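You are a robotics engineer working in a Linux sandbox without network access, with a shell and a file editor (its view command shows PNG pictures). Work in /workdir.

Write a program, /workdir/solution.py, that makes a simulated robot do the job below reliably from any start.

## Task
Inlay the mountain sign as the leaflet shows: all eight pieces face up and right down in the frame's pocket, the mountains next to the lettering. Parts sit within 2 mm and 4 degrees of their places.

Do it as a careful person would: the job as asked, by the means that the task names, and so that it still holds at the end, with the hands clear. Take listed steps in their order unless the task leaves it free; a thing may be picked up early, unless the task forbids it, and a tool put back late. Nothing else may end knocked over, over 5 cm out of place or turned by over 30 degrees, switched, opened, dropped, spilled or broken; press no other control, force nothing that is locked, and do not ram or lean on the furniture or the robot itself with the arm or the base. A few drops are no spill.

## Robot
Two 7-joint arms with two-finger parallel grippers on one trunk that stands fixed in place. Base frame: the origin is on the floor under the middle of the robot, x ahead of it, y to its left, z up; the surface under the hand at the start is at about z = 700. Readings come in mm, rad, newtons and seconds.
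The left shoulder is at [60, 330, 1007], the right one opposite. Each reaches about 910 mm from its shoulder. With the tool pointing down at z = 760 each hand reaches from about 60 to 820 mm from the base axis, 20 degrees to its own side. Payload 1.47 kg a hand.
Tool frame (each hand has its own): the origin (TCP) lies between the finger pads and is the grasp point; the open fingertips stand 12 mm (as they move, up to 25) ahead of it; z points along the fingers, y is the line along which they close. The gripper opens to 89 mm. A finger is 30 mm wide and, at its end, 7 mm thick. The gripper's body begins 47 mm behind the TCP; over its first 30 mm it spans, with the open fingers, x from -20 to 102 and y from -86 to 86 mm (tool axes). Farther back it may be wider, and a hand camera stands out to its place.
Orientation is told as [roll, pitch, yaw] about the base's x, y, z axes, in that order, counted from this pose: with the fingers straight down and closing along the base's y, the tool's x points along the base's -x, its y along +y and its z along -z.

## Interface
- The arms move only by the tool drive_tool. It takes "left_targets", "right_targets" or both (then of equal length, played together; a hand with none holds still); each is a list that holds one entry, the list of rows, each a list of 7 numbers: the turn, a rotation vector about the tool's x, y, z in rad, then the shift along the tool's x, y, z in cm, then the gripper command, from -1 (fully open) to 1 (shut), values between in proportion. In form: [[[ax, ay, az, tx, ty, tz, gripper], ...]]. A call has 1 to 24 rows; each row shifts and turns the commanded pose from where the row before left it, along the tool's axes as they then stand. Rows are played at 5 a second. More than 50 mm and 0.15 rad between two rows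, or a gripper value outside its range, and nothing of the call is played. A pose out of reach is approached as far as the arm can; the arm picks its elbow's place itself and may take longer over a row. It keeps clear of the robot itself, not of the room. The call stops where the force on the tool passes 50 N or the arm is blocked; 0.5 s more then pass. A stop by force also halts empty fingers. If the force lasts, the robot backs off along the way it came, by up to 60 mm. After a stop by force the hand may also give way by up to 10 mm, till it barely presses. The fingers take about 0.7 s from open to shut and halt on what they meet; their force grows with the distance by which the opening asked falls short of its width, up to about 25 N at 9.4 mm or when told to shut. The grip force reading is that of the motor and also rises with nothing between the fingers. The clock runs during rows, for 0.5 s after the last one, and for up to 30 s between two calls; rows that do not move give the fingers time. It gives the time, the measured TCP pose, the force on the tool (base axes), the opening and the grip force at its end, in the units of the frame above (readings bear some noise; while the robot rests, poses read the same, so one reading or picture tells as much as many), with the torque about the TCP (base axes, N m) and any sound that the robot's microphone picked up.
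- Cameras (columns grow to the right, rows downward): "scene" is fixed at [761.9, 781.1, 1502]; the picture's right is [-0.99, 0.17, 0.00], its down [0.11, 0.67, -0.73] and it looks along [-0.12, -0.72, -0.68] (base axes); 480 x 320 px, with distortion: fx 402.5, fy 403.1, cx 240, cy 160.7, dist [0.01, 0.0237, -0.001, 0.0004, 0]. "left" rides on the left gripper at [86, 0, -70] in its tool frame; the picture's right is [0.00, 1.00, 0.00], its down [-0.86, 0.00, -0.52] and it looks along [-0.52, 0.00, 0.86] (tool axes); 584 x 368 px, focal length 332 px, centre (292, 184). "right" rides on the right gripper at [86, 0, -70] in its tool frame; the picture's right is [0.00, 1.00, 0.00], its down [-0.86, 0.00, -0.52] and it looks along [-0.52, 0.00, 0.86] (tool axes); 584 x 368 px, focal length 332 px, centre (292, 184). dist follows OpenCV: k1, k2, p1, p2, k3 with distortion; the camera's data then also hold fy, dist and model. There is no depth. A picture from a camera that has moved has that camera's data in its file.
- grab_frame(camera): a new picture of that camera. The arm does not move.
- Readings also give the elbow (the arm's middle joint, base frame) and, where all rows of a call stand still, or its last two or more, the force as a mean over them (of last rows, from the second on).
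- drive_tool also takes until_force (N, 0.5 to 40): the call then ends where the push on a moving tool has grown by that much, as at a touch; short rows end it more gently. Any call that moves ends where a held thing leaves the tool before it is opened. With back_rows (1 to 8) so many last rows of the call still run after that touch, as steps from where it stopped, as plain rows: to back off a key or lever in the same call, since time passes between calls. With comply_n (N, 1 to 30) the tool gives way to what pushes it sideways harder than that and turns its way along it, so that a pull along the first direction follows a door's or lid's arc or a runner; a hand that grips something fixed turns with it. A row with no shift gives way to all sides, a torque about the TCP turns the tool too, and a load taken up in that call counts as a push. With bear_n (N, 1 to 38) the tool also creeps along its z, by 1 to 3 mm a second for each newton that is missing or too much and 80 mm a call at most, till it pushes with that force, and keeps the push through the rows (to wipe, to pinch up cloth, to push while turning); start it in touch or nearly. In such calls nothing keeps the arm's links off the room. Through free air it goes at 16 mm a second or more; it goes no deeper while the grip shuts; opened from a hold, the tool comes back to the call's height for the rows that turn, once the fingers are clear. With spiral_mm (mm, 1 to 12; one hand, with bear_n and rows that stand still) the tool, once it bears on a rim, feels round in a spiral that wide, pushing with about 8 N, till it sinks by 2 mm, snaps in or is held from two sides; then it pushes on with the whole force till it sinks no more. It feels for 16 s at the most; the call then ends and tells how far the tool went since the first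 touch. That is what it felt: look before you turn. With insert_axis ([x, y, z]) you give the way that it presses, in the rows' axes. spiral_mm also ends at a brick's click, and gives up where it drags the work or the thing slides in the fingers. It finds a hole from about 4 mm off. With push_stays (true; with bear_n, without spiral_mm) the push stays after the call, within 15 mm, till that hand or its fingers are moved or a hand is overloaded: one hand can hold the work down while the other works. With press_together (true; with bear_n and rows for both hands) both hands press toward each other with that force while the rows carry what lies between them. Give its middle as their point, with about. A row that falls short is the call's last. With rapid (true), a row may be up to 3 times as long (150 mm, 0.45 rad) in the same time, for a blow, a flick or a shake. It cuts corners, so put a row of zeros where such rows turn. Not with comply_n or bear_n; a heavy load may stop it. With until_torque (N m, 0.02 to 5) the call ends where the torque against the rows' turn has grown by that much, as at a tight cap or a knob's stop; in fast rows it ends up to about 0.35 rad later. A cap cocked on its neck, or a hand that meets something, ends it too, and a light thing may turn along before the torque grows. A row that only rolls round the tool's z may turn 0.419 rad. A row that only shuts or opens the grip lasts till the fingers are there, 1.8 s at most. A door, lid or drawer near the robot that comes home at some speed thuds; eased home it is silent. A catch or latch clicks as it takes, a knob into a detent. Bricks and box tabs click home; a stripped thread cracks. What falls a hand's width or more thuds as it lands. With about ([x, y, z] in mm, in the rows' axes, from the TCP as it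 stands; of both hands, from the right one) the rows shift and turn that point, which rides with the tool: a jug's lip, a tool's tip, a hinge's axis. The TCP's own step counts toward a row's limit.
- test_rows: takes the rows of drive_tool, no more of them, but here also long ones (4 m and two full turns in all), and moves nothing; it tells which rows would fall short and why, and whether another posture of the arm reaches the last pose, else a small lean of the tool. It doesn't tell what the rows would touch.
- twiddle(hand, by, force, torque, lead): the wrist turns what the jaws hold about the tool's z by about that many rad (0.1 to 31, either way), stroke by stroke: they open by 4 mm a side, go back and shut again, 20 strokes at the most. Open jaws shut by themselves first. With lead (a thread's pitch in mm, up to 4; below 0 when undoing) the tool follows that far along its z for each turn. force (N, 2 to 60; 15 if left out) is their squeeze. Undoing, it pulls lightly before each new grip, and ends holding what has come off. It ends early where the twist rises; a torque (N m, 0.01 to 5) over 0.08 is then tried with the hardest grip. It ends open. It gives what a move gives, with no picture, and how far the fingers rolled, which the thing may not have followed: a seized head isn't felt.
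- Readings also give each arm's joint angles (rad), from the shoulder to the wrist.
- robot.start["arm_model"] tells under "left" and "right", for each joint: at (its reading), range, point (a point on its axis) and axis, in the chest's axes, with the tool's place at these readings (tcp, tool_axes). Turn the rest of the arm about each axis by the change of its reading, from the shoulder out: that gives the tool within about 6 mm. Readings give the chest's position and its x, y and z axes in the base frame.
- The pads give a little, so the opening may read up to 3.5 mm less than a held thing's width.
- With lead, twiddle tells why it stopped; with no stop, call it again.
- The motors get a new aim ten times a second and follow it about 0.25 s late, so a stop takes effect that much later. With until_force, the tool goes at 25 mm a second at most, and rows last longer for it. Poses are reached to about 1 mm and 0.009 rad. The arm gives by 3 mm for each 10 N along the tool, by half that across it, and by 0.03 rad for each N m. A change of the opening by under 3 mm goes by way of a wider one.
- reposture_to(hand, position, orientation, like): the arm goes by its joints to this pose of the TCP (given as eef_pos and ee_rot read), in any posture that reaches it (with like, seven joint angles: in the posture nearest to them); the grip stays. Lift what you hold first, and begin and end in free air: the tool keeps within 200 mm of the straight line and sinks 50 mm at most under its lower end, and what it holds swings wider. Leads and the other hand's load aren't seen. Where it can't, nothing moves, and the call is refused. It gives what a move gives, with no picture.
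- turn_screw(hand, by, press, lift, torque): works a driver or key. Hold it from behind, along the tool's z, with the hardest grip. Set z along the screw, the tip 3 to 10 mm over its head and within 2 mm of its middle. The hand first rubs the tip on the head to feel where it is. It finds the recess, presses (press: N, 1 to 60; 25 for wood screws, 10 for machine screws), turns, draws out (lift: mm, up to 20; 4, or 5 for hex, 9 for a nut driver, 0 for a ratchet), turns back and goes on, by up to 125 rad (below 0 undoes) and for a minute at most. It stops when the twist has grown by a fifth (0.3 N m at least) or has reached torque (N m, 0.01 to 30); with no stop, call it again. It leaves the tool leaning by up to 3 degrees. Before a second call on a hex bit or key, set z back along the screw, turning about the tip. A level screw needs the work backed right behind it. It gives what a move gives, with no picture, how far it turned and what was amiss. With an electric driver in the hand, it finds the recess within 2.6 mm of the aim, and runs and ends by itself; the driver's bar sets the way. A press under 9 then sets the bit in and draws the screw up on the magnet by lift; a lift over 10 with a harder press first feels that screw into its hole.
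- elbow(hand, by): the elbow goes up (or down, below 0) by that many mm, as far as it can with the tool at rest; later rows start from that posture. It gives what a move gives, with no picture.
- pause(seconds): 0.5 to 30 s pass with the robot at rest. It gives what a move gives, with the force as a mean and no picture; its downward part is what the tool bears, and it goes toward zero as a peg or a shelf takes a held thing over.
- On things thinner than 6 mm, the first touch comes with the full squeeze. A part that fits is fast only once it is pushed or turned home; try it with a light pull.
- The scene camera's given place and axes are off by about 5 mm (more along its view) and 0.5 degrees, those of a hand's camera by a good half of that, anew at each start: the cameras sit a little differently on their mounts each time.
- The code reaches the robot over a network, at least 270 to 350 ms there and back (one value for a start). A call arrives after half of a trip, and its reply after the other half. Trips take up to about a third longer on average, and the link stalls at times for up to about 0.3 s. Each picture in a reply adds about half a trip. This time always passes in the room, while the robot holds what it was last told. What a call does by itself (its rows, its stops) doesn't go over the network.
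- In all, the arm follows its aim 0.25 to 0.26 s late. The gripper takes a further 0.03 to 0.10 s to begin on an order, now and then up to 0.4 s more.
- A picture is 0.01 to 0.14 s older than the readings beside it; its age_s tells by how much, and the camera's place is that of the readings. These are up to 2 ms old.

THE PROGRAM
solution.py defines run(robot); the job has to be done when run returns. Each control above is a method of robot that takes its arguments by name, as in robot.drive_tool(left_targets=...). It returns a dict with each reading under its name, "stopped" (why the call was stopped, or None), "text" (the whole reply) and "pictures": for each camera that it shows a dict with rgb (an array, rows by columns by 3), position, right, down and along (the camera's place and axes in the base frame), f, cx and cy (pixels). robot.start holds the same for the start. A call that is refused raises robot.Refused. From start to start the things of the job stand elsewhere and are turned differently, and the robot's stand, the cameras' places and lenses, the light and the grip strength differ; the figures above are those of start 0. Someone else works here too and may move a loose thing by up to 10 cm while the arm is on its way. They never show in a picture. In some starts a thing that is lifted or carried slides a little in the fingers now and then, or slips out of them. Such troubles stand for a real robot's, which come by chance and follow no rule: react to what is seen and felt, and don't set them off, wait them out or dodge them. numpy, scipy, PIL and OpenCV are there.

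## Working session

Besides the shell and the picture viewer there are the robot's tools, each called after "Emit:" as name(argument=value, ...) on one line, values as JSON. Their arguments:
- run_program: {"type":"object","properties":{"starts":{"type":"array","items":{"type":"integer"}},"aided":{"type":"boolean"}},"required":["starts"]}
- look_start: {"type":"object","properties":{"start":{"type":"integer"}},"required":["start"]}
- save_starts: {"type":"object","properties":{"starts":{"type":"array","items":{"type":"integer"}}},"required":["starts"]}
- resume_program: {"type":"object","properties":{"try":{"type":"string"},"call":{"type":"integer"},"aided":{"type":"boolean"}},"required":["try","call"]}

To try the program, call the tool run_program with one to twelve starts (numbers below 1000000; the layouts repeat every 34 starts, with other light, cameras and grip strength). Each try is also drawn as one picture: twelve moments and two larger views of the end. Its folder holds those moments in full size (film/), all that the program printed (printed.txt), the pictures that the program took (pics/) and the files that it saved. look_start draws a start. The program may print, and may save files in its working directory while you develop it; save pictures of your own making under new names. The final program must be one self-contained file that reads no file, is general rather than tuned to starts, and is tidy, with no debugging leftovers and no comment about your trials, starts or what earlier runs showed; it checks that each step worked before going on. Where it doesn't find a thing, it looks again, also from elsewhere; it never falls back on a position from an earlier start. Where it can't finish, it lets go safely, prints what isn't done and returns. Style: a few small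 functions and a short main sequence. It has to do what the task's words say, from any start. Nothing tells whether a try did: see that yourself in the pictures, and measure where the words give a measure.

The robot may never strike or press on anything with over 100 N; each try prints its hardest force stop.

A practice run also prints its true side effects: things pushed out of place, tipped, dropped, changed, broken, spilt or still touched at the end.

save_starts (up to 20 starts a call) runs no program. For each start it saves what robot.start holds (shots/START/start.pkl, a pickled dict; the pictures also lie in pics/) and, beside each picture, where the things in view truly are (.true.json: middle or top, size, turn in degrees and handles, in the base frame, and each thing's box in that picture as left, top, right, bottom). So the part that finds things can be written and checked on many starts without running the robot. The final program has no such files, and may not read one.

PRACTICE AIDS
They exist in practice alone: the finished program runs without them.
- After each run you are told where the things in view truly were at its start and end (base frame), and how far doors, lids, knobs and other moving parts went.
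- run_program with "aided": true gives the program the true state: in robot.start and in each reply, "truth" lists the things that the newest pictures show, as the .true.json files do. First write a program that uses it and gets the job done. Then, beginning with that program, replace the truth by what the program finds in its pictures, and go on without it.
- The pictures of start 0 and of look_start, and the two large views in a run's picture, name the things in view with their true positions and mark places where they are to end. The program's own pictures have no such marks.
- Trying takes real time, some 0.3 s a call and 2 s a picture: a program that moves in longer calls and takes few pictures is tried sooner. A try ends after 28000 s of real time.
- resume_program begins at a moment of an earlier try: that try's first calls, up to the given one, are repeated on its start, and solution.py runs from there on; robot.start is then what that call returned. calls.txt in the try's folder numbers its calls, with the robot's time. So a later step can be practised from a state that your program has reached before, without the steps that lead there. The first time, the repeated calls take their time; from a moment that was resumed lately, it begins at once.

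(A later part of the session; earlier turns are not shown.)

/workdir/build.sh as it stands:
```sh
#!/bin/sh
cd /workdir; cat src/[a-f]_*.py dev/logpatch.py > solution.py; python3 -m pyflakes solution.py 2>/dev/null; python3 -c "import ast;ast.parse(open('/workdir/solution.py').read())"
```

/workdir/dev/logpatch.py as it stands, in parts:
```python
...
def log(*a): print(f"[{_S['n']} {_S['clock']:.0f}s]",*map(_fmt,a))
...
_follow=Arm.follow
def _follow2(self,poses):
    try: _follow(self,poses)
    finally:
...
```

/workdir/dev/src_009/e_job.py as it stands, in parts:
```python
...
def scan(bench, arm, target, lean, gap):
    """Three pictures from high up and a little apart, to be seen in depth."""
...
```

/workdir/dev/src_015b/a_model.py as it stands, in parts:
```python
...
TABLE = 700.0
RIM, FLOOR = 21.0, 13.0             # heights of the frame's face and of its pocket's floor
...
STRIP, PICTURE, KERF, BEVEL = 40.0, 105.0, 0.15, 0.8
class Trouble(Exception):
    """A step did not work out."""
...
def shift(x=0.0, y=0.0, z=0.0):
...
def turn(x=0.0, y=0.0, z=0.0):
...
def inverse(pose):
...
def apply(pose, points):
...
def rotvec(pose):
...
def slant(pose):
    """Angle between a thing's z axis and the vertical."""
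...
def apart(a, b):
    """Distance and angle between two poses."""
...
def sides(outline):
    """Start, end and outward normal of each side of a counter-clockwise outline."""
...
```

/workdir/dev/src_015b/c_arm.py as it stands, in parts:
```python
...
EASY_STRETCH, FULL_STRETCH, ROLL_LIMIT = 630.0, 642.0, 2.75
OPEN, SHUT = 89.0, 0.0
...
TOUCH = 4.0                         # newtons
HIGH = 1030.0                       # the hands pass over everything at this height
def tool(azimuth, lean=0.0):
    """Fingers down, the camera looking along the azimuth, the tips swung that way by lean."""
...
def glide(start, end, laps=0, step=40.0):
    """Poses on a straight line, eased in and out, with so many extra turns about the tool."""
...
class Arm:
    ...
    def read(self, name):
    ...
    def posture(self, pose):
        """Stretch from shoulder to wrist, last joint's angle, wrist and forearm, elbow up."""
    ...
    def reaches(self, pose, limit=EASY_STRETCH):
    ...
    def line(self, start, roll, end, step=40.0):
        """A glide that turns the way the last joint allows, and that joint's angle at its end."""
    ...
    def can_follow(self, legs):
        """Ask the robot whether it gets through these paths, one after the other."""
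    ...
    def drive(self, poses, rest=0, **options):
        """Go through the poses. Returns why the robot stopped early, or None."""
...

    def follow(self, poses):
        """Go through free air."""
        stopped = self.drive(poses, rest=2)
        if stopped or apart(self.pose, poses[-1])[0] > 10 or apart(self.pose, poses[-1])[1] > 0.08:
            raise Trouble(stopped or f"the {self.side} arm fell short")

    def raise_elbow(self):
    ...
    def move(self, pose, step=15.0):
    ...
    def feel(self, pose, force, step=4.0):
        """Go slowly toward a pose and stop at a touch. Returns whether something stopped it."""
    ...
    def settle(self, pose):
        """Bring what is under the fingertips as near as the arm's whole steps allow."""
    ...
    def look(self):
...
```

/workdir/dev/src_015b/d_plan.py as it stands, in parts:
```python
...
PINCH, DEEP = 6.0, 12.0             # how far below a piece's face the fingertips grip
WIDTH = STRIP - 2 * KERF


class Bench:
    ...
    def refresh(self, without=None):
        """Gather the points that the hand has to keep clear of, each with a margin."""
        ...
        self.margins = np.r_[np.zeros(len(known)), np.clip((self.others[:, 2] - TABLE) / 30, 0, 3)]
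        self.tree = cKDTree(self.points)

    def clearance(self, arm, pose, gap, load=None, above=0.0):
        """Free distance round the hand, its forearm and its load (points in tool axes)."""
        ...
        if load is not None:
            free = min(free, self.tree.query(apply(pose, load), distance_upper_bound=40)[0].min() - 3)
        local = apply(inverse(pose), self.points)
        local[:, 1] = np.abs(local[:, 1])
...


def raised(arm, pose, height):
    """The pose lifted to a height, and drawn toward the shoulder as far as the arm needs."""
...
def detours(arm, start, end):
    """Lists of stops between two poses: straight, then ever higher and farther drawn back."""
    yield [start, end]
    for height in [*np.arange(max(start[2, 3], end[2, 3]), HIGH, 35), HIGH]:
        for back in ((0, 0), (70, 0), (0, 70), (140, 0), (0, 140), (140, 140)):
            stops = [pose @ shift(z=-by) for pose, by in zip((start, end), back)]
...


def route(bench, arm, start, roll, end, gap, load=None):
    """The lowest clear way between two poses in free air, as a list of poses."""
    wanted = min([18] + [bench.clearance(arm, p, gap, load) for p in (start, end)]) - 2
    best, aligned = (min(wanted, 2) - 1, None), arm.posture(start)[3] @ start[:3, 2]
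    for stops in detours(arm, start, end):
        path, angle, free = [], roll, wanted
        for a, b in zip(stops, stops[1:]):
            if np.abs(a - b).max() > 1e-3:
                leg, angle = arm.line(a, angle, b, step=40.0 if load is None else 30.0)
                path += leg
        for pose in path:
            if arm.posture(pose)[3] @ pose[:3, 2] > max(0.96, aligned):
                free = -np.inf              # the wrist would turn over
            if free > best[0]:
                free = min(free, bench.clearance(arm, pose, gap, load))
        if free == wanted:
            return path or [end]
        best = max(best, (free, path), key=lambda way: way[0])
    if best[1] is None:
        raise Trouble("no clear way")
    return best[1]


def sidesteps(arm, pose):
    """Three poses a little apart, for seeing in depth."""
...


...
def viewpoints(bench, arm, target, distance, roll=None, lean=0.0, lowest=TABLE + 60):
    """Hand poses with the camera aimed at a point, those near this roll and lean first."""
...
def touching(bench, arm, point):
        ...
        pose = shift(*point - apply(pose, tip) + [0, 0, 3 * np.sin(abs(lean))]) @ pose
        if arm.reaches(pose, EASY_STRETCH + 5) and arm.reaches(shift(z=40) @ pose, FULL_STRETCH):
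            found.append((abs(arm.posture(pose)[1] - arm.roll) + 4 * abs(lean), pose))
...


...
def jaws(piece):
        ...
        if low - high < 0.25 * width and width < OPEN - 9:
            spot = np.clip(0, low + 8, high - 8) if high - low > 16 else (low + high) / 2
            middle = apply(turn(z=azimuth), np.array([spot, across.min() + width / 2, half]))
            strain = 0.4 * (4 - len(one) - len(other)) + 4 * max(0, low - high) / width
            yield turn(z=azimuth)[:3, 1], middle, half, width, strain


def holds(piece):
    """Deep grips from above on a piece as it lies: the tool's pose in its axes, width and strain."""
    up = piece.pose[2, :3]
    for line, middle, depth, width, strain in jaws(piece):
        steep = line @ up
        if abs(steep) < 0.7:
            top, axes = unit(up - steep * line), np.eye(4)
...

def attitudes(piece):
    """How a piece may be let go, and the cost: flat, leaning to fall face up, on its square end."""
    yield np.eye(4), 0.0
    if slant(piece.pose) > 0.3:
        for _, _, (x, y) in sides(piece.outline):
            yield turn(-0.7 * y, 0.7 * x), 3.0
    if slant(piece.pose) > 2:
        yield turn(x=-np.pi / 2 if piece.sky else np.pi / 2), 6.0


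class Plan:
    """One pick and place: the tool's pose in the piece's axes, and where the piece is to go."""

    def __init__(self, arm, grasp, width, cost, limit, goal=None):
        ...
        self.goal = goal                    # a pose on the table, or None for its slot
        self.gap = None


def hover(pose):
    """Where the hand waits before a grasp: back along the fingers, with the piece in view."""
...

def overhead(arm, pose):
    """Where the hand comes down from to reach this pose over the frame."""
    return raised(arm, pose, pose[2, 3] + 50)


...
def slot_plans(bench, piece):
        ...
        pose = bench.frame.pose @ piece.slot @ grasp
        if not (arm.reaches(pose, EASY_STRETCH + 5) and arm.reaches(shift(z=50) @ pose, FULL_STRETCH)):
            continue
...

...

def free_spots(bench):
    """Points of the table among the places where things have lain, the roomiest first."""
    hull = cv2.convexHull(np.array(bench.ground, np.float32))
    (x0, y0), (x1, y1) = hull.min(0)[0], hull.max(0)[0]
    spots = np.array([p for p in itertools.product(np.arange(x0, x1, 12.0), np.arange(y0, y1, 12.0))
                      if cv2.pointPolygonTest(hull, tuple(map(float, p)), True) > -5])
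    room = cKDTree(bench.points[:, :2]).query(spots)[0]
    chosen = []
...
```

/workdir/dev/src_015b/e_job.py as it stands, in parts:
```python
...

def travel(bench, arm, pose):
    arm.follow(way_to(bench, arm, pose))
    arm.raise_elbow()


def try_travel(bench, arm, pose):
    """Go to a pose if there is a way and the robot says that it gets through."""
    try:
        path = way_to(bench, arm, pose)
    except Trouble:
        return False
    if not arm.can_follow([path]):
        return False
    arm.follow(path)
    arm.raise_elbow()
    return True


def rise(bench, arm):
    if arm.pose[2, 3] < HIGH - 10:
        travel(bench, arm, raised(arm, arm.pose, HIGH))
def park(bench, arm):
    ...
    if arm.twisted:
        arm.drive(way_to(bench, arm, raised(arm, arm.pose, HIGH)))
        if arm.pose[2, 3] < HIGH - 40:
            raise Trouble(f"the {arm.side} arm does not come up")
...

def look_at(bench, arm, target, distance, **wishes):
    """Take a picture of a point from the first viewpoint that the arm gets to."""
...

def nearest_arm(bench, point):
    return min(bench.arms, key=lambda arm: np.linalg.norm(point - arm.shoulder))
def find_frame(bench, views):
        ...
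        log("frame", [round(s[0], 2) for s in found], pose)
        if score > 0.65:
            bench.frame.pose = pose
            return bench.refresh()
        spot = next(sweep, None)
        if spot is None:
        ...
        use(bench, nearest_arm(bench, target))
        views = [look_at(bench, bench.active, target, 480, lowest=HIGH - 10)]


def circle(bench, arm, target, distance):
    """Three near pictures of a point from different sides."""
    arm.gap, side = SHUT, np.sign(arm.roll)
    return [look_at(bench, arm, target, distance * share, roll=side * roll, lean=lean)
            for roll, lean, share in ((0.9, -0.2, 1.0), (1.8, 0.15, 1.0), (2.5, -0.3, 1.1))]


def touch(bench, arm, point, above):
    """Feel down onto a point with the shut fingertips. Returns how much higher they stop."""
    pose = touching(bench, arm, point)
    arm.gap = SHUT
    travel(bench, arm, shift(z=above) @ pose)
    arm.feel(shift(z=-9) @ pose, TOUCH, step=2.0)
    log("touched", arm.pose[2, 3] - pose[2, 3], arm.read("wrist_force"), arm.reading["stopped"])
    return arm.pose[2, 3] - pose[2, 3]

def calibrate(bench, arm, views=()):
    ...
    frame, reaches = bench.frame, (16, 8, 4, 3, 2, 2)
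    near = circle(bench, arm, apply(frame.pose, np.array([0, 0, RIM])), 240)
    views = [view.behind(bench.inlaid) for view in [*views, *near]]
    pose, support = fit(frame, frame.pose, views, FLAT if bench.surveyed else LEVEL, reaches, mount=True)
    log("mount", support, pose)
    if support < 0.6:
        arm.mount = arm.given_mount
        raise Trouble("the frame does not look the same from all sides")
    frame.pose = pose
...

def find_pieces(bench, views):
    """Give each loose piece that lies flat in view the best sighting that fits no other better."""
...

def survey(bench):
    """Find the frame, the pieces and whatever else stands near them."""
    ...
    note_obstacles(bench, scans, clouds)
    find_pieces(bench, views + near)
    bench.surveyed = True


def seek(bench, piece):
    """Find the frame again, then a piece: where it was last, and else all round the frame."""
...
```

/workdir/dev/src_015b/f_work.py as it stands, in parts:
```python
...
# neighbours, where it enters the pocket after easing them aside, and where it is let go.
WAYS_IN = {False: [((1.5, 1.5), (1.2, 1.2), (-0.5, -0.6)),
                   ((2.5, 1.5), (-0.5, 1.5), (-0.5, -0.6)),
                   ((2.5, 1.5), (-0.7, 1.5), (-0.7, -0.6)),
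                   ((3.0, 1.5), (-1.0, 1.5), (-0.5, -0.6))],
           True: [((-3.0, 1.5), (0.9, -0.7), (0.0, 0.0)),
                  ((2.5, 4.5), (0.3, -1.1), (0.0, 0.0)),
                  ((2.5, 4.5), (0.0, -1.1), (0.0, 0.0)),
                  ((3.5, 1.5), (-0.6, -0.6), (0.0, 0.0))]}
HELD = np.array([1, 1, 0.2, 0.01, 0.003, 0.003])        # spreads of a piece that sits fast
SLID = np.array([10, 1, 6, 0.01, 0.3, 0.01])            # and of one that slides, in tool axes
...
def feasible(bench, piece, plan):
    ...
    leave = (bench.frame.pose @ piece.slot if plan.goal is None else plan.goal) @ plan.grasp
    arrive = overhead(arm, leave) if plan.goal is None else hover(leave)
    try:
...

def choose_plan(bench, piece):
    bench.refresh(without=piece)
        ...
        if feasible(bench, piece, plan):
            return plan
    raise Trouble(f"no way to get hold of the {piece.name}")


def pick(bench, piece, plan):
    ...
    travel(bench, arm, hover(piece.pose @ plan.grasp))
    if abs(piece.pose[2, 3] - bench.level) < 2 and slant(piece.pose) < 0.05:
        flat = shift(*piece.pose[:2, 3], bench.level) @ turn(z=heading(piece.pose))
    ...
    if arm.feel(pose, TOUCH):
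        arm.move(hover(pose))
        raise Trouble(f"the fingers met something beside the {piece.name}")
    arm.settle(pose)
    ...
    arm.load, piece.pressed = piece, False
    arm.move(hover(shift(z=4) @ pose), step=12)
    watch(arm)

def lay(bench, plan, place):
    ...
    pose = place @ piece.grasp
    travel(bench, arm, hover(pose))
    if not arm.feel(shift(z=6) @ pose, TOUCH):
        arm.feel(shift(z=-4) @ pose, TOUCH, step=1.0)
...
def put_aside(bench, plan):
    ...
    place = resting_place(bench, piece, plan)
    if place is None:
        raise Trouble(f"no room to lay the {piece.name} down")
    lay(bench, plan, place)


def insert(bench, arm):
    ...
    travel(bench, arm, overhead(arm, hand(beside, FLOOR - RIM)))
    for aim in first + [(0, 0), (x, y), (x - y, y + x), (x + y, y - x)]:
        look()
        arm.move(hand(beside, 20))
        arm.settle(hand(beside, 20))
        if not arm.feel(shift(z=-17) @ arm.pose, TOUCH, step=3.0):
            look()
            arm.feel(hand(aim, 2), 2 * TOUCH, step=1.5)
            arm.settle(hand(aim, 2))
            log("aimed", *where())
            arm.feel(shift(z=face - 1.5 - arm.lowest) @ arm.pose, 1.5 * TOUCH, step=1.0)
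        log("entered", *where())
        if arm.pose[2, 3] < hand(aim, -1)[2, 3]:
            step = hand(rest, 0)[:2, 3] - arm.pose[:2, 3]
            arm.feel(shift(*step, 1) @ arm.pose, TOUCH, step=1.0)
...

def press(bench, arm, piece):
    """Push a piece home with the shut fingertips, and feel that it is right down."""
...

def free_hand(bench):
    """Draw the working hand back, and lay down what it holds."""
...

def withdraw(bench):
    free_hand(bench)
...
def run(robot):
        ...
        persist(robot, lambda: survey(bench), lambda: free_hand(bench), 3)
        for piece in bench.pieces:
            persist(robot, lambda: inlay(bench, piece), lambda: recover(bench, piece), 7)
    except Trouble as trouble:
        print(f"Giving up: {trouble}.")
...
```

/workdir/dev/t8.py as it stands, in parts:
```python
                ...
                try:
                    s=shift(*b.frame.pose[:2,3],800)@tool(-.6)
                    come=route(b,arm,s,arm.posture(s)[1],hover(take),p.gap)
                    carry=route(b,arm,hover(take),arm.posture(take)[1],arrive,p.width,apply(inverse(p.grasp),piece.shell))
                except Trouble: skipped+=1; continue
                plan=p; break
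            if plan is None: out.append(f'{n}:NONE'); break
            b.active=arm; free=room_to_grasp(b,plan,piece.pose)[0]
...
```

View /workdir/dev/a.png

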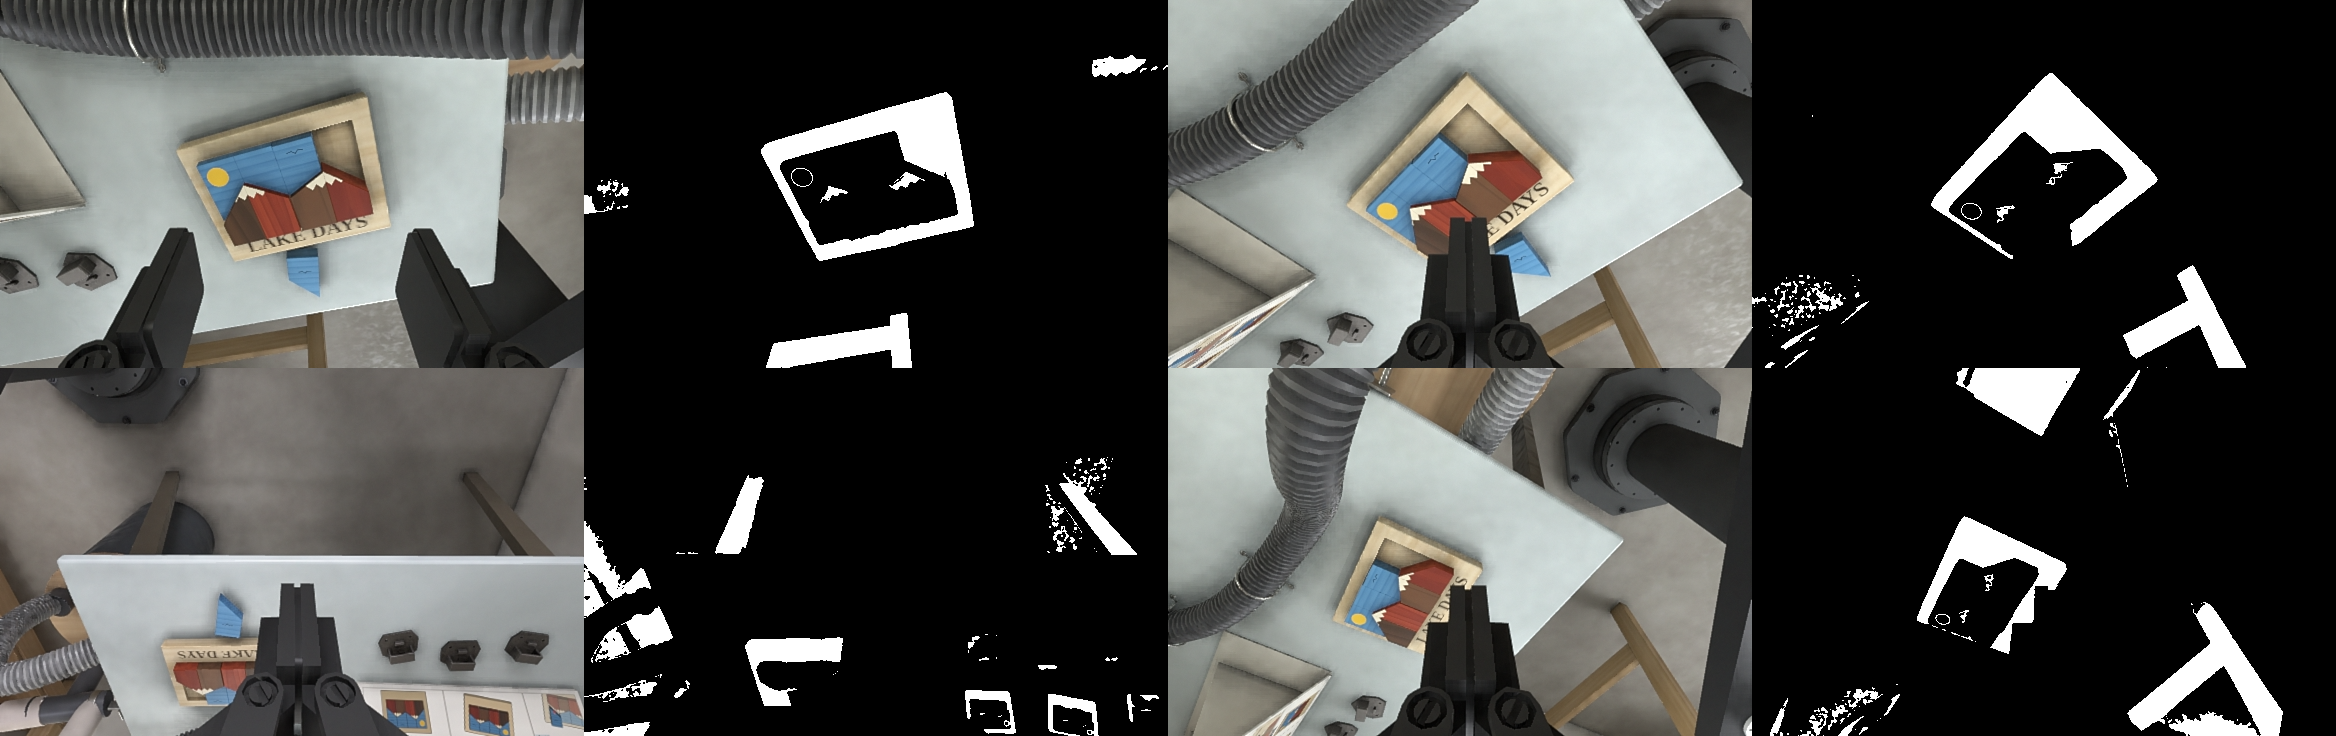

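```bash
cd /workdir; python3 - <<'EOF'
def edit(p, pairs):
    s=open(p).read()
    for a,b in pairs:
        assert s.count(a)==1,(p,s.count(a),a)
        s=s.replace(a,b)
    open(p,'w').write(s)
def between(p,a,b):
    s=open(p).read(); i=s.index(a); return s[i:s.index(b,i)]

edit('src/c_arm.py',[
('''    def follow(self, poses):
        """Go through free air."""
        stopped = self.drive(poses, rest=2)
''','''    def follow(self, poses, **options):
        """Go through free air."""
        start = self.pose
        stopped = self.drive(poses, rest=2, **options)
        if stopped and options:
            passed = np.argmin([np.dot(apart(self.pose, pose), (1, 200)) for pose in poses])
            self.drive(glide(self.pose, ([start, start] + poses)[passed]))
'''),
])

P='src/d_plan.py'
edit(P,[
('''WIDTH = STRIP - 2 * KERF
''','''WIDTH = STRIP - 2 * KERF
LIFT = 33.0                         # pieces are carried low, just clear of the others
'''),
('''        self.tree = cKDTree(self.points)
''','''        self.tree = cKDTree(self.points)
        self.relief = Relief(things, self.level)
'''),
('''            free = min(free, self.tree.query(apply(pose, load), distance_upper_bound=40)[0].min() - 3)
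''','''            distance, index = self.tree.query(apply(pose, load))
            ease = np.where(self.points[index, 2] < TABLE + 42, 3, 1)
            free = min(free, (ease * (distance - 3)).min(), apply(pose, load)[:, 2].min() - TABLE)
'''),
('''    for height in [*np.arange(max(start[2, 3], end[2, 3]), HIGH, 35), HIGH]:
''','''    low = max(start[2, 3], end[2, 3])
    for height in np.unique(np.minimum(low + np.r_[0, 10, 25:400:35], HIGH)):
'''),
(between(P,'def route(','def sidesteps'),'''def route(bench, arm, start, roll, end, gap, load=None):
    """The lowest clear way between two poses as a list of poses, and whether even that is tight."""
    wanted = min([18] + [bench.clearance(arm, p, gap, load) for p in (start, end)]) - 2
    best, aligned = (-np.inf, None), arm.posture(start)[3] @ start[:3, 2]
    for stops in detours(arm, start, end):
        path, angle, free = [], roll, wanted
        for a, b in zip(stops, stops[1:]):
            if np.abs(a - b).max() > 1e-3:
                leg, angle = arm.line(a, angle, b, step=40.0 if load is None else 30.0)
                path += leg
        for pose in path:
            if arm.posture(pose)[3] @ pose[:3, 2] > max(0.96, aligned):
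                free = -np.inf              # the wrist would turn over
            if free > best[0]:
                free = min(free, bench.clearance(arm, pose, gap, load))
        if free == wanted:
            return path or [end], False
        best = max(best, (free, path), key=lambda way: way[0])
    return best[1], best[0] < min(wanted, 2) - 1


'''),
('''            spot = np.clip(0, low + 8, high - 8) if high - low > 16 else (low + high) / 2
            middle = apply(turn(z=azimuth), np.array([spot, across.min() + width / 2, half]))
            strain = 0.4 * (4 - len(one) - len(other)) + 4 * max(0, low - high) / width
            yield turn(z=azimuth)[:3, 1], middle, half, width, strain
''','''            strain = 0.4 * (4 - len(one) - len(other)) + 4 * max(0, low - high) / width
            spots = [((low + high) / 2, 0, 0)]
            if high - low > 16:             # parallel sides: also at either end, and by the very top
                spots = itertools.product((np.clip(0, low + 8, high - 8), low + 2, high - 2),
                                          [0], (0, DEEP - PINCH))
            for spot, _, higher in spots:
                middle = apply(turn(z=azimuth), np.array([spot, across.min() + width / 2, half]))
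                yield (turn(z=azimuth)[:3, 1], middle, half + higher, width,
                       strain + abs(spot) / 25 + higher / 4)
'''),
(between(P,'def attitudes(','class Plan'),'''def attitudes(piece):
    """How a piece may be let go, and the cost: flat, leaning to fall face up, on a side, as it is."""
    yield np.eye(4), 0.0
    for angle, cost, least in ((0.7, 3.0, 0.3), (np.pi / 2, 6.0, 2.0)):
        for _, _, (x, y) in sides(piece.outline) * (slant(piece.pose) > least):
            yield turn(-angle * y, angle * x), cost
    if slant(piece.pose) > 1.2:
        yield turn(*rotvec(piece.pose)), 12.0


'''),
('''        self.gap = None
''','''        self.gap = self.origin = None       # the fingers' opening, and where the piece was taken
'''),
('''def overhead(arm, pose):
    """Where the hand comes down from to reach this pose over the frame."""
    return raised(arm, pose, pose[2, 3] + 50)
''','''def lifted(pose):
    """Where the hand carries a piece that it takes up or lays down at this pose."""
    return pose @ shift(z=LIFT / pose[2, 2])


def overhead(arm, pose):
    """Where the hand comes down from to reach this pose over the frame."""
    return raised(arm, pose, pose[2, 3] + LIFT)
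'''),
("arm.reaches(shift(z=50) @ pose, FULL_STRETCH)","arm.reaches(shift(z=40) @ pose, FULL_STRETCH)"),
('''def free_spots(bench):
    """Points of the table among the places where things have lain, the roomiest first."""
    hull = cv2.convexHull(np.array(bench.ground, np.float32))
    (x0, y0), (x1, y1) = hull.min(0)[0], hull.max(0)[0]
    spots = np.array([p for p in itertools.product(np.arange(x0, x1, 12.0), np.arange(y0, y1, 12.0))
                      if cv2.pointPolygonTest(hull, tuple(map(float, p)), True) > -5])
''','''def astray(bench, spot):
    """How far a spot lies outside the part of the table on which the things were found."""
    hull = cv2.convexHull(np.array(bench.ground, np.float32))
    return max(0, -cv2.pointPolygonTest(hull, tuple(map(float, spot)), True))


def free_spots(bench):
    """Points of that part of the table, the roomiest first."""
    (x0, y0), (x1, y1) = np.min(bench.ground, axis=0), np.max(bench.ground, axis=0)
    spots = np.array([spot for spot in np.mgrid[x0:x1:12, y0:y1:12].reshape(2, -1).T
                      if astray(bench, spot) < 5])
'''),
])
s=open(P).read()
s=s.replace('''            spots = [((low + high) / 2, 0, 0)]
''','''            spots = [((low + high) / 2, 0)]
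''').replace('''                                          [0], (0, DEEP - PINCH))
            for spot, _, higher in spots:''','''                                          (0, DEEP - PINCH))
            for spot, higher in spots:''')
s=s.rstrip('\n')+'''


def way_out(bench, piece):
    """The short slide that leaves a piece with the most room round it."""
    body = apply(piece.pose, piece.shell)
    walls = cKDTree(bench.points[bench.points[:, 2] > body[:, 2].min() + 3, :2])
    middle, best = body.mean(0)[:2], (0, np.zeros(2))
    for angle in np.arange(16) * np.pi / 8:
        before = 0
        for step in np.outer(np.arange(0, 41, 5), [np.cos(angle), np.sin(angle)]):
            distance = walls.query(body[:, :2] + step, distance_upper_bound=30)[0].clip(0, 30)
            room = distance.mean() + distance.min()
            if room < before - 0.5 or astray(bench, middle + step) > max(10, astray(bench, middle)):
                break
            best, before = max(best, (room, step), key=lambda b: b[0]), max(before, room)
    return best[1]


'''
open(P,'w').write(s)

P='src/e_job.py'
edit(P,[
(between(P,'def travel(','def rise('),'''def travel(bench, arm, pose):
    """Go to a pose, feeling the way if it is tight."""
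    path, tight = way_to(bench, arm, pose)
    if path is None:
        raise Trouble(f"no way for the {arm.side} arm")
    arm.follow(path, **{"until_force": 1.5 * TOUCH} if tight else {})
    arm.raise_elbow()


def try_travel(bench, arm, pose):
    """Go to a pose if there is a clear way and the robot says that it gets through."""
    path, tight = way_to(bench, arm, pose)
    if tight or not arm.can_follow([path]):
        return False
    arm.follow(path)
    arm.raise_elbow()
    return True


'''),
('''        arm.drive(way_to(bench, arm, raised(arm, arm.pose, HIGH)))
''','''        top = raised(arm, arm.pose, HIGH)
        arm.drive(way_to(bench, arm, top)[0] or glide(arm.pose, top))
'''),
(between(P,'def look_at(','def nearest_arm'),'''def look_at(bench, arm, target, distance, unlike=(), **wishes):
    """A view of a point from the first new viewpoint that the arm gets to, in a list."""
    poses = (pose for pose in viewpoints(bench, arm, target, distance, **wishes)
             if all(apart(pose @ arm.mount, view.camera)[0] > 70 for view in unlike))
    if any(try_travel(bench, arm, pose) for pose in itertools.islice(poses, 0, 30, 2)):
        return [arm.look()]
    return []


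'''),
('''        if score > 0.65:
            bench.frame.pose = pose
            return bench.refresh()
''','''        if score > 0.65 - 0.01 * len(bench.inlaid):
            bench.frame.pose = pose
            return bench.refresh()
'''),
('''        views = [look_at(bench, bench.active, target, 480, lowest=HIGH - 10)]
''','''        bench.active.gap = OPEN
        views = look_at(bench, bench.active, target, 480, lowest=HIGH - 10)
'''),
(between(P,'def circle(','def touch('),'''def circle(bench, arm, target, distance):
    """Up to three near views of a point from different sides."""
    views, side = [], np.sign(arm.roll)
    for roll, lean, share in ((0.9, -0.2, 1.0), (1.8, 0.15, 1.0), (2.5, -0.3, 1.1)):
        views += look_at(bench, arm, target, distance * share, views, roll=side * roll, lean=lean)
    return views


'''),
('''    near = circle(bench, arm, apply(frame.pose, np.array([0, 0, RIM])), 240)
    views =''','''    arm.gap = SHUT
    near = circle(bench, arm, apply(frame.pose, np.array([0, 0, RIM])), 240)
    if len(near) < 2:
        raise Trouble(f"the {arm.side} hand gets no good look at the frame")
    views ='''),
(between(P,'def find_pieces(','def survey('),'''def find_pieces(bench, views, seen=()):
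    """Give each other loose piece that lies flat in view the best sighting that is left for it."""
    seen = list(seen)
    found = [(score, piece, pose) for piece in bench.pieces if not piece.inlaid and piece not in seen
             for score, pose in sightings(piece, views, bench.level, FLAT)]
    for score, piece, pose in sorted(found, key=lambda f: -f[0]):
        taken = any(apart(pose, other.pose)[0] < 25 for other in seen + bench.inlaid)
        moved = piece.pose is not None and apart(pose, piece.pose)[0] > 15
        if score > (0.84 if moved else 0.72) and piece not in seen and not taken:
            log("found", piece.name, score, pose)
            bench.ground += [pose[:2, 3]] * (piece.pose is None)
            piece.pose = pose
            seen.append(piece)
    own = [apply(t.pose, t.skin) for t in [bench.frame, *seen]]
    bench.others = bench.others[cKDTree(np.concatenate(own)).query(bench.others)[0] > 15]
    bench.refresh()


def note_obstacles(bench, scans, clouds):
    """Keep the stereo points that stand over the table, in company, and that other views confirm."""
    views, rows = [scan[0] for scan in scans], []
    for view, cloud in zip(views, clouds):
        points = apply(view.camera, cloud)
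        points = points[(points[:, 2] > bench.level + 10) & (points[:, 2] < HIGH - 35)]
        rows.append(np.c_[points, witnessed(points, [other for other in views if other is not view])])
    rows = np.concatenate(rows)
    rows = rows[np.unique(np.round(rows[:, :3] / 4), axis=0, return_index=True)[1]]
    points, tree = rows[:, :3], cKDTree(rows[:, :3])
    company, shown, confirmed = np.array([(len(near), *rows[near, 3:].sum(0))
                                          for near in tree.query_ball_point(points, 20)]).reshape(-1, 3).T
    adrift = (points[:, 2] > TABLE + 120) & (tree.query_ball_point(points, 100, return_length=True) < 60)
    own = cKDTree(apply(bench.frame.pose, bench.frame.skin)).query(points)[0] < 15
    bench.others = points[(company >= 12) & (confirmed >= 0.75 * shown) & ~adrift & ~own]
    bench.refresh()


'''),
('''    find_pieces(bench, views + near)
''','''    bench.ground.append(bench.frame.pose[:2, 3])
    find_pieces(bench, views + near)
'''),
])
s=open(P).read()
s=s[:s.index('def seek(')]+'''def overview(bench, distance):
    """Find the frame again. Returns the view that was taken of its last place, in a list."""
    bench.refresh()
    use(bench, bench.active)
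    bench.active.gap = OPEN
    views = look_at(bench, bench.active, bench.frame.pose[:3, 3], distance)
    find_frame(bench, views)
    return views


def search(bench, piece, spot):
    """Look closely round a spot. Returns whether the piece lies there."""
    target = np.r_[spot[:2], bench.level + RIM]
    arms = [arm for arm in (bench.active, *bench.arms) if list(viewpoints(bench, arm, target, 280))]
    if not arms:
        return False
    ready(bench, arms[0])
    arms[0].gap = OPEN
    views = circle(bench, arms[0], target, 280)
    if not views:
        return False
    guesses = [pose for _, pose in sightings(piece, views, bench.level, FLAT)[:2]]
    guesses += [bench.frame.pose @ piece.slot] * (not piece.pressed)
    bench.refresh(without=piece)
    merit, support, pose = locate(piece, [view.among(bench.relief) for view in views],
                                  spot[:2], bench.level, guesses)
    log("located", piece.name, merit, support, pose, None if pose is None else inverse(bench.frame.pose @ piece.slot) @ pose)
    found = bool(merit > 1.85 and support > 0.55)
    if found:
        piece.pose = pose
    find_pieces(bench, views, [piece] * found)
    return found


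def seek(bench, piece):
    """Find the frame again, then a piece: where it was last, and else all round the frame."""
    overview(bench, 380)
    spots = [apply(bench.frame.pose, 210 * np.array([np.cos(angle), np.sin(angle), 0]))
             for angle in np.arange(6) * np.pi / 3 - np.pi / 2]
    spots.insert(0, bench.frame.pose[:3, 3])
    for spot in spots if piece.pose is None else [piece.pose[:3, 3], *spots]:
        last = piece.pose
        if search(bench, piece, spot) or (piece.pose is not last and search(bench, piece, piece.pose[:3, 3])):
            return
    raise Trouble(f"the {piece.name} is not in sight")


'''
open(P,'w').write(s)

P='src/f_work.py'
edit(P,[
(between(P,'WAYS_IN =','HELD ='),'''WAYS_IN = {False: [((1.5, 1.5), (1.2, 1.2), (-0.5, -0.6)),
                   ((8.0, 1.5), (-0.5, 1.5), (-0.5, -0.6)),
                   ((8.0, 1.5), (-0.7, 1.5), (-0.7, -0.6)),
                   ((8.0, 1.5), (-1.0, 1.5), (-0.5, -0.6))],
           True: [((-5.0, 4.0), (0.9, -0.7), (0.0, 0.0)),
                  ((4.0, 7.0), (0.3, -1.1), (0.0, 0.0)),
                  ((3.5, 7.0), (0.0, -1.1), (0.0, 0.0)),
                  ((5.0, 3.5), (-0.6, -0.6), (0.0, 0.0))]}
'''),
('''    if support < 0.6:
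        raise Trouble(f"the {thing.name} is not where it was")
''','''    if support < (0.45 if apart(fits[0][0], fits[-1][0])[0] < 0.5 else 0.6):
        raise Trouble(f"the {thing.name} is not where it was")
'''),
(between(P,'    arrive = overhead(arm, leave) if','def choose_plan'),'''    arrive = overhead(arm, leave) if plan.goal is None else lifted(leave)
    come, tight = route(bench, arm, arm.pose, arm.roll, hover(take), plan.gap)
    if not tight:
        carry, tight = route(bench, arm, lifted(take), arm.posture(take)[1], arrive, plan.width,
                             apply(inverse(plan.grasp), piece.shell))
    return not tight and arm.can_follow([come, [take], [lifted(take), *carry], [leave]])


'''),
('''            return plan
    raise Trouble(f"no way to get hold of the {piece.name}")
''','''            return plan
    return None
'''),
(between(P,'    if abs(piece.pose[2, 3] - bench.level) < 2 and','        arm.move(hover(pose))\n        raise Trouble(f"the fingers met'),'''    if slant(piece.pose) < 0.01:
        piece.pose = track(piece, piece.pose, arm.look().among(bench.relief), FLAT)
    plan.origin, pose = piece.pose, piece.pose @ plan.grasp
    if arm.feel(pose, TOUCH) and arm.feel(pose, TOUCH):
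'''),
('''    arm.move(hover(shift(z=4) @ pose), step=12)
''','''    clear = shift(z=10 if piece.pose[2, 3] > bench.level + 5 else 2) @ pose
    arm.follow(glide(arm.pose, clear, step=12) + glide(clear, lifted(clear), step=12))
'''),
('''    travel(bench, arm, hover(pose))
    if not arm.feel(shift(z=6)''','''    travel(bench, arm, lifted(pose))
    if not arm.feel(shift(z=6)'''),
('''    if place is None:
        raise Trouble(f"no room to lay the {piece.name} down")
    lay(bench, plan, place)
''','''    lay(bench, plan, plan.origin if place is None else place)
'''),
('''    for aim in first + [(0, 0), (x, y), (x - y, y + x), (x + y, y - x)]:
        look()
        arm.move(hand(beside, 20))
        arm.settle(hand(beside, 20))
        if not arm.feel(shift(z=-17) @ arm.pose, TOUCH, step=3.0):
            look()
''','''    for aim in first + [(0, 0), (x, y), (x - y, y + x), (x + y, y - x)]:
        look()
        arm.move(hand(beside, 20))
        arm.settle(hand(beside, 20))
        if arm.feel(shift(z=-17) @ arm.pose, TOUCH, step=3.0):
            beside = 1.7 * beside
        else:
            look()
'''),
('''        if arm.pose[2, 3] < hand(aim, -1)[2, 3]:
''','''        if arm.pose[2, 3] < hand(aim, -1)[2, 3] or arm.lowest < face + 0.4:
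'''),
(between(P,'def press(','def free_hand'),'''def drag(arm, step):
    """Slide what lies under the fingertips along, bearing lightly on it."""
    arm.drive(glide(arm.pose, shift(*step) @ arm.pose, step=2.0), rest=3, bear_n=TOUCH)


def press(bench, arm, piece):
    """Push a piece home with the shut fingertips, and feel that it is right down."""
    spot, slot = np.array([0, 4 * piece.sky, piece.height]), bench.frame.pose @ piece.slot
    bench.refresh(without=piece)
    start, home = apply(piece.pose, spot), apply(slot, spot)
    height = touch(bench, arm, start, 16) + start[2] - home[2]
    off = np.linalg.norm((home - start)[:2])
    slide = height > -1.5 and off > (1 if height > 1.5 else 2.5)
    if slide:
        drag(arm, (home - start)[:2] * (1 + 1 / off))
        log("slid", height, arm.lowest - home[2], arm.read("wrist_force"))
    piece.pressed, piece.inlaid = True, abs(height) < 1.5 and not slide
    arm.move(overhead(arm, arm.pose))
    if not piece.inlaid:
        raise Trouble(f"the {piece.name} is not seen to be right home")


def nudge(bench, piece):
    """Drag a piece that the fingers cannot get round to where there is more room."""
    body = apply(piece.pose, piece.shell)
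    middle = body.mean(0)
    middle[2] = body[np.hypot(*(body - middle)[:, :2].T) < 12, 2].max()
    arm = nearest_arm(bench, middle)
    ready(bench, arm)
    bench.refresh(without=piece)
    step = way_out(bench, piece)
    log("nudge", piece.name, step)
    if abs(touch(bench, arm, middle, 16)) < 8:
        drag(arm, step)
        piece.pose = shift(*step) @ piece.pose
    arm.move(overhead(arm, arm.pose))
    seek(bench, piece)


def advance(bench, piece):
    """Inlay a piece, or first bring it to a place from where that can be done."""
    distance, angle = apart(piece.pose, bench.frame.pose @ piece.slot)
    if distance < (2.5 if piece.pressed else 9) and angle < 0.3:
        return press(bench, bench.active, piece)
    bench.plan = plan = choose_plan(bench, piece)
    if plan is None:
        return nudge(bench, piece)
    pick(bench, piece, plan)
    if plan.goal is None:
        insert(bench, plan.arm)
        press(bench, plan.arm, piece)
    else:
        lay(bench, plan, plan.goal)
        if slant(plan.goal) > 0.05:
            seek(bench, piece)


def inspect(bench):
    """Look at the sign, and take back the tick from each piece that does not show in its slot."""
    views = overview(bench, 300)
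    for piece in bench.inlaid:
        bench.refresh(without=piece)
        for view in views:
            pose, support = fit(piece, piece.pose, [view.among(bench.relief)], FLAT, (4, 3, 2))
            colour = sample(view.masks[piece.colour], view.project(pose, piece.face)).mean()
            log("inspect", piece.name, support, colour, inverse(piece.pose) @ pose)
            piece.inlaid = support > 0.5 and colour > 0.6 and apart(pose, piece.pose)[0] < 2.5
        piece.pressed = False


'''),
('''        for piece in bench.pieces:
            persist(robot, lambda: inlay(bench, piece), lambda: recover(bench, piece), 7)
''','''        inlay_all(robot, bench)
        persist(robot, lambda: inspect(bench), lambda: free_hand(bench), 3)
        inlay_all(robot, bench)
'''),
('''def withdraw(bench):''','''def inlay_all(robot, bench):
    for piece in bench.pieces:
        persist(robot, lambda: inlay(bench, piece), lambda: recover(bench, piece), 10)


def withdraw(bench):'''),
])
s=open('dev/logpatch.py').read()
s=s.replace("def _follow2(self,poses):\n    try: _follow(self,poses)","def _follow2(self,poses,**o):\n    if o: log('TIGHT')\n    try: _follow(self,poses,**o)")
open('dev/logpatch.py','w').write(s)
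s=open('dev/t8.py').read()
s=s.replace('''                try:
                    s=shift(*b.frame.pose[:2,3],800)@tool(-.6)
                    come=route(b,arm,s,arm.posture(s)[1],hover(take),p.gap)
                    carry=route(b,arm,hover(take),arm.posture(take)[1],arrive,p.width,apply(inverse(p.grasp),piece.shell))
                except Trouble: skipped+=1; continue
''','''                s=shift(*b.frame.pose[:2,3],800)@tool(-.6)
                come,t1=route(b,arm,s,arm.posture(s)[1],hover(take),p.gap)
                carry,t2=route(b,arm,lifted(take),arm.posture(take)[1],arrive,p.width,apply(inverse(p.grasp),piece.shell))
                if t1 or t2: skipped+=1; continue
''').replace("else hover(leave)","else lifted(leave)").replace("top>830","top>790")
open('dev/t8.py','w').write(s)
EOF
./build.sh; timeout 570 python3 dev/t8.py 0 1 2 3 4 5 17 22 8 10
```

```text
Traceback (most recent call last):
  File "/workdir/dev/t8.py", line 9, in <module>
    for p in itertools.chain(direct_plans(b,piece)[:6],fetch_plans(b,piece)):
             ~~~~~~~~~~~~~~~^^^^^^^^^^^^^^^^^^^^^^^^^^^^^^^^^^^^^^^^^^^^^^^^
  File "<string>", line 1200, in fetch_plans
  File "<string>", line 1200, in <genexpr>
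  File "<string>", line 1079, in attitudes
TypeError: can't multiply sequence by non-int of type 'numpy.bool'
```

```bash
cd /workdir; python3 - <<'EOF'
p='src/d_plan.py'; s=open(p).read()
s=s.replace('''        for _, _, (x, y) in sides(piece.outline) * (slant(piece.pose) > least):
            yield turn(-angle * y, angle * x), cost
''','''        if slant(piece.pose) > least:
            yield from ((turn(-angle * y, angle * x), cost) for _, _, (x, y) in sides(piece.outline))
''')
open(p,'w').write(s)
EOF
./build.sh; (timeout 570 python3 dev/t8.py 0 1 2 3 4 > dev/o1.txt 2>&1 &  timeout 570 python3 dev/t8.py 5 17 22 8 10 > dev/o2.txt 2>&1; wait); cat dev/o1.txt dev/o2.txt
```

```text
0 M1R f2 | M2R | M3R | M4R*w48 l25 f4 | M4R | S1R l4 | S2L*w39 | S2R | S3R | S4R
1 M1R l4 | M2R | M3R | M4R*w48 l25 | M4R | S1L*w39 | S1R l8 | S2R l20 | S3R | S4R
2 M1R | M2R | M3R | M4R*w48 l30 f2 | M4R | S1R l8 | S2L*w39 | S2R | S3R l4 | S4R
3 M1R | M2R l4 | M3R | M4R*w76 l40 f4 z819 | M4R | S1R l8 | S2L*w39 | S2R l4 | S3L*w39 z834 | S3R | S4R
4 M1R | M2L l4 | M3L l4 | M4R*w48 l30 | M4R l4 | S1R l20 | S2L l20 | S3L l12 f5 | S4R
5 M1R | M2L | M3L | M4L*w48 l35 f0 z828 | M4L | S1L l4 | S2L l4 | S3L l8 f4 | S4R
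17 M1R | M2R | M3R | M4R*w48 l45 f2 | M4R | S1R | S2L*w39 | S2R | S3L*w39 l25 | S3R | S4R
22 M1L l4 | M2L l4 | M3L | M4L*w39 l40 f0 | M4L | S1L l16 z840 | S2L l12 | S3L l8 | S4R
8 M1L f4 | M2L | M3L | M4L*w48 l20 z837 | M4L | S1L*w39 | S1L l12 | S2L | S3L | S4L
10 M1L l12 z791 | M2L | M3L | M4L z846 | S1L*w39 z834 | S1L l8 z854 | S2L l4 | S3L | S4L*w39 | S4L l12
```

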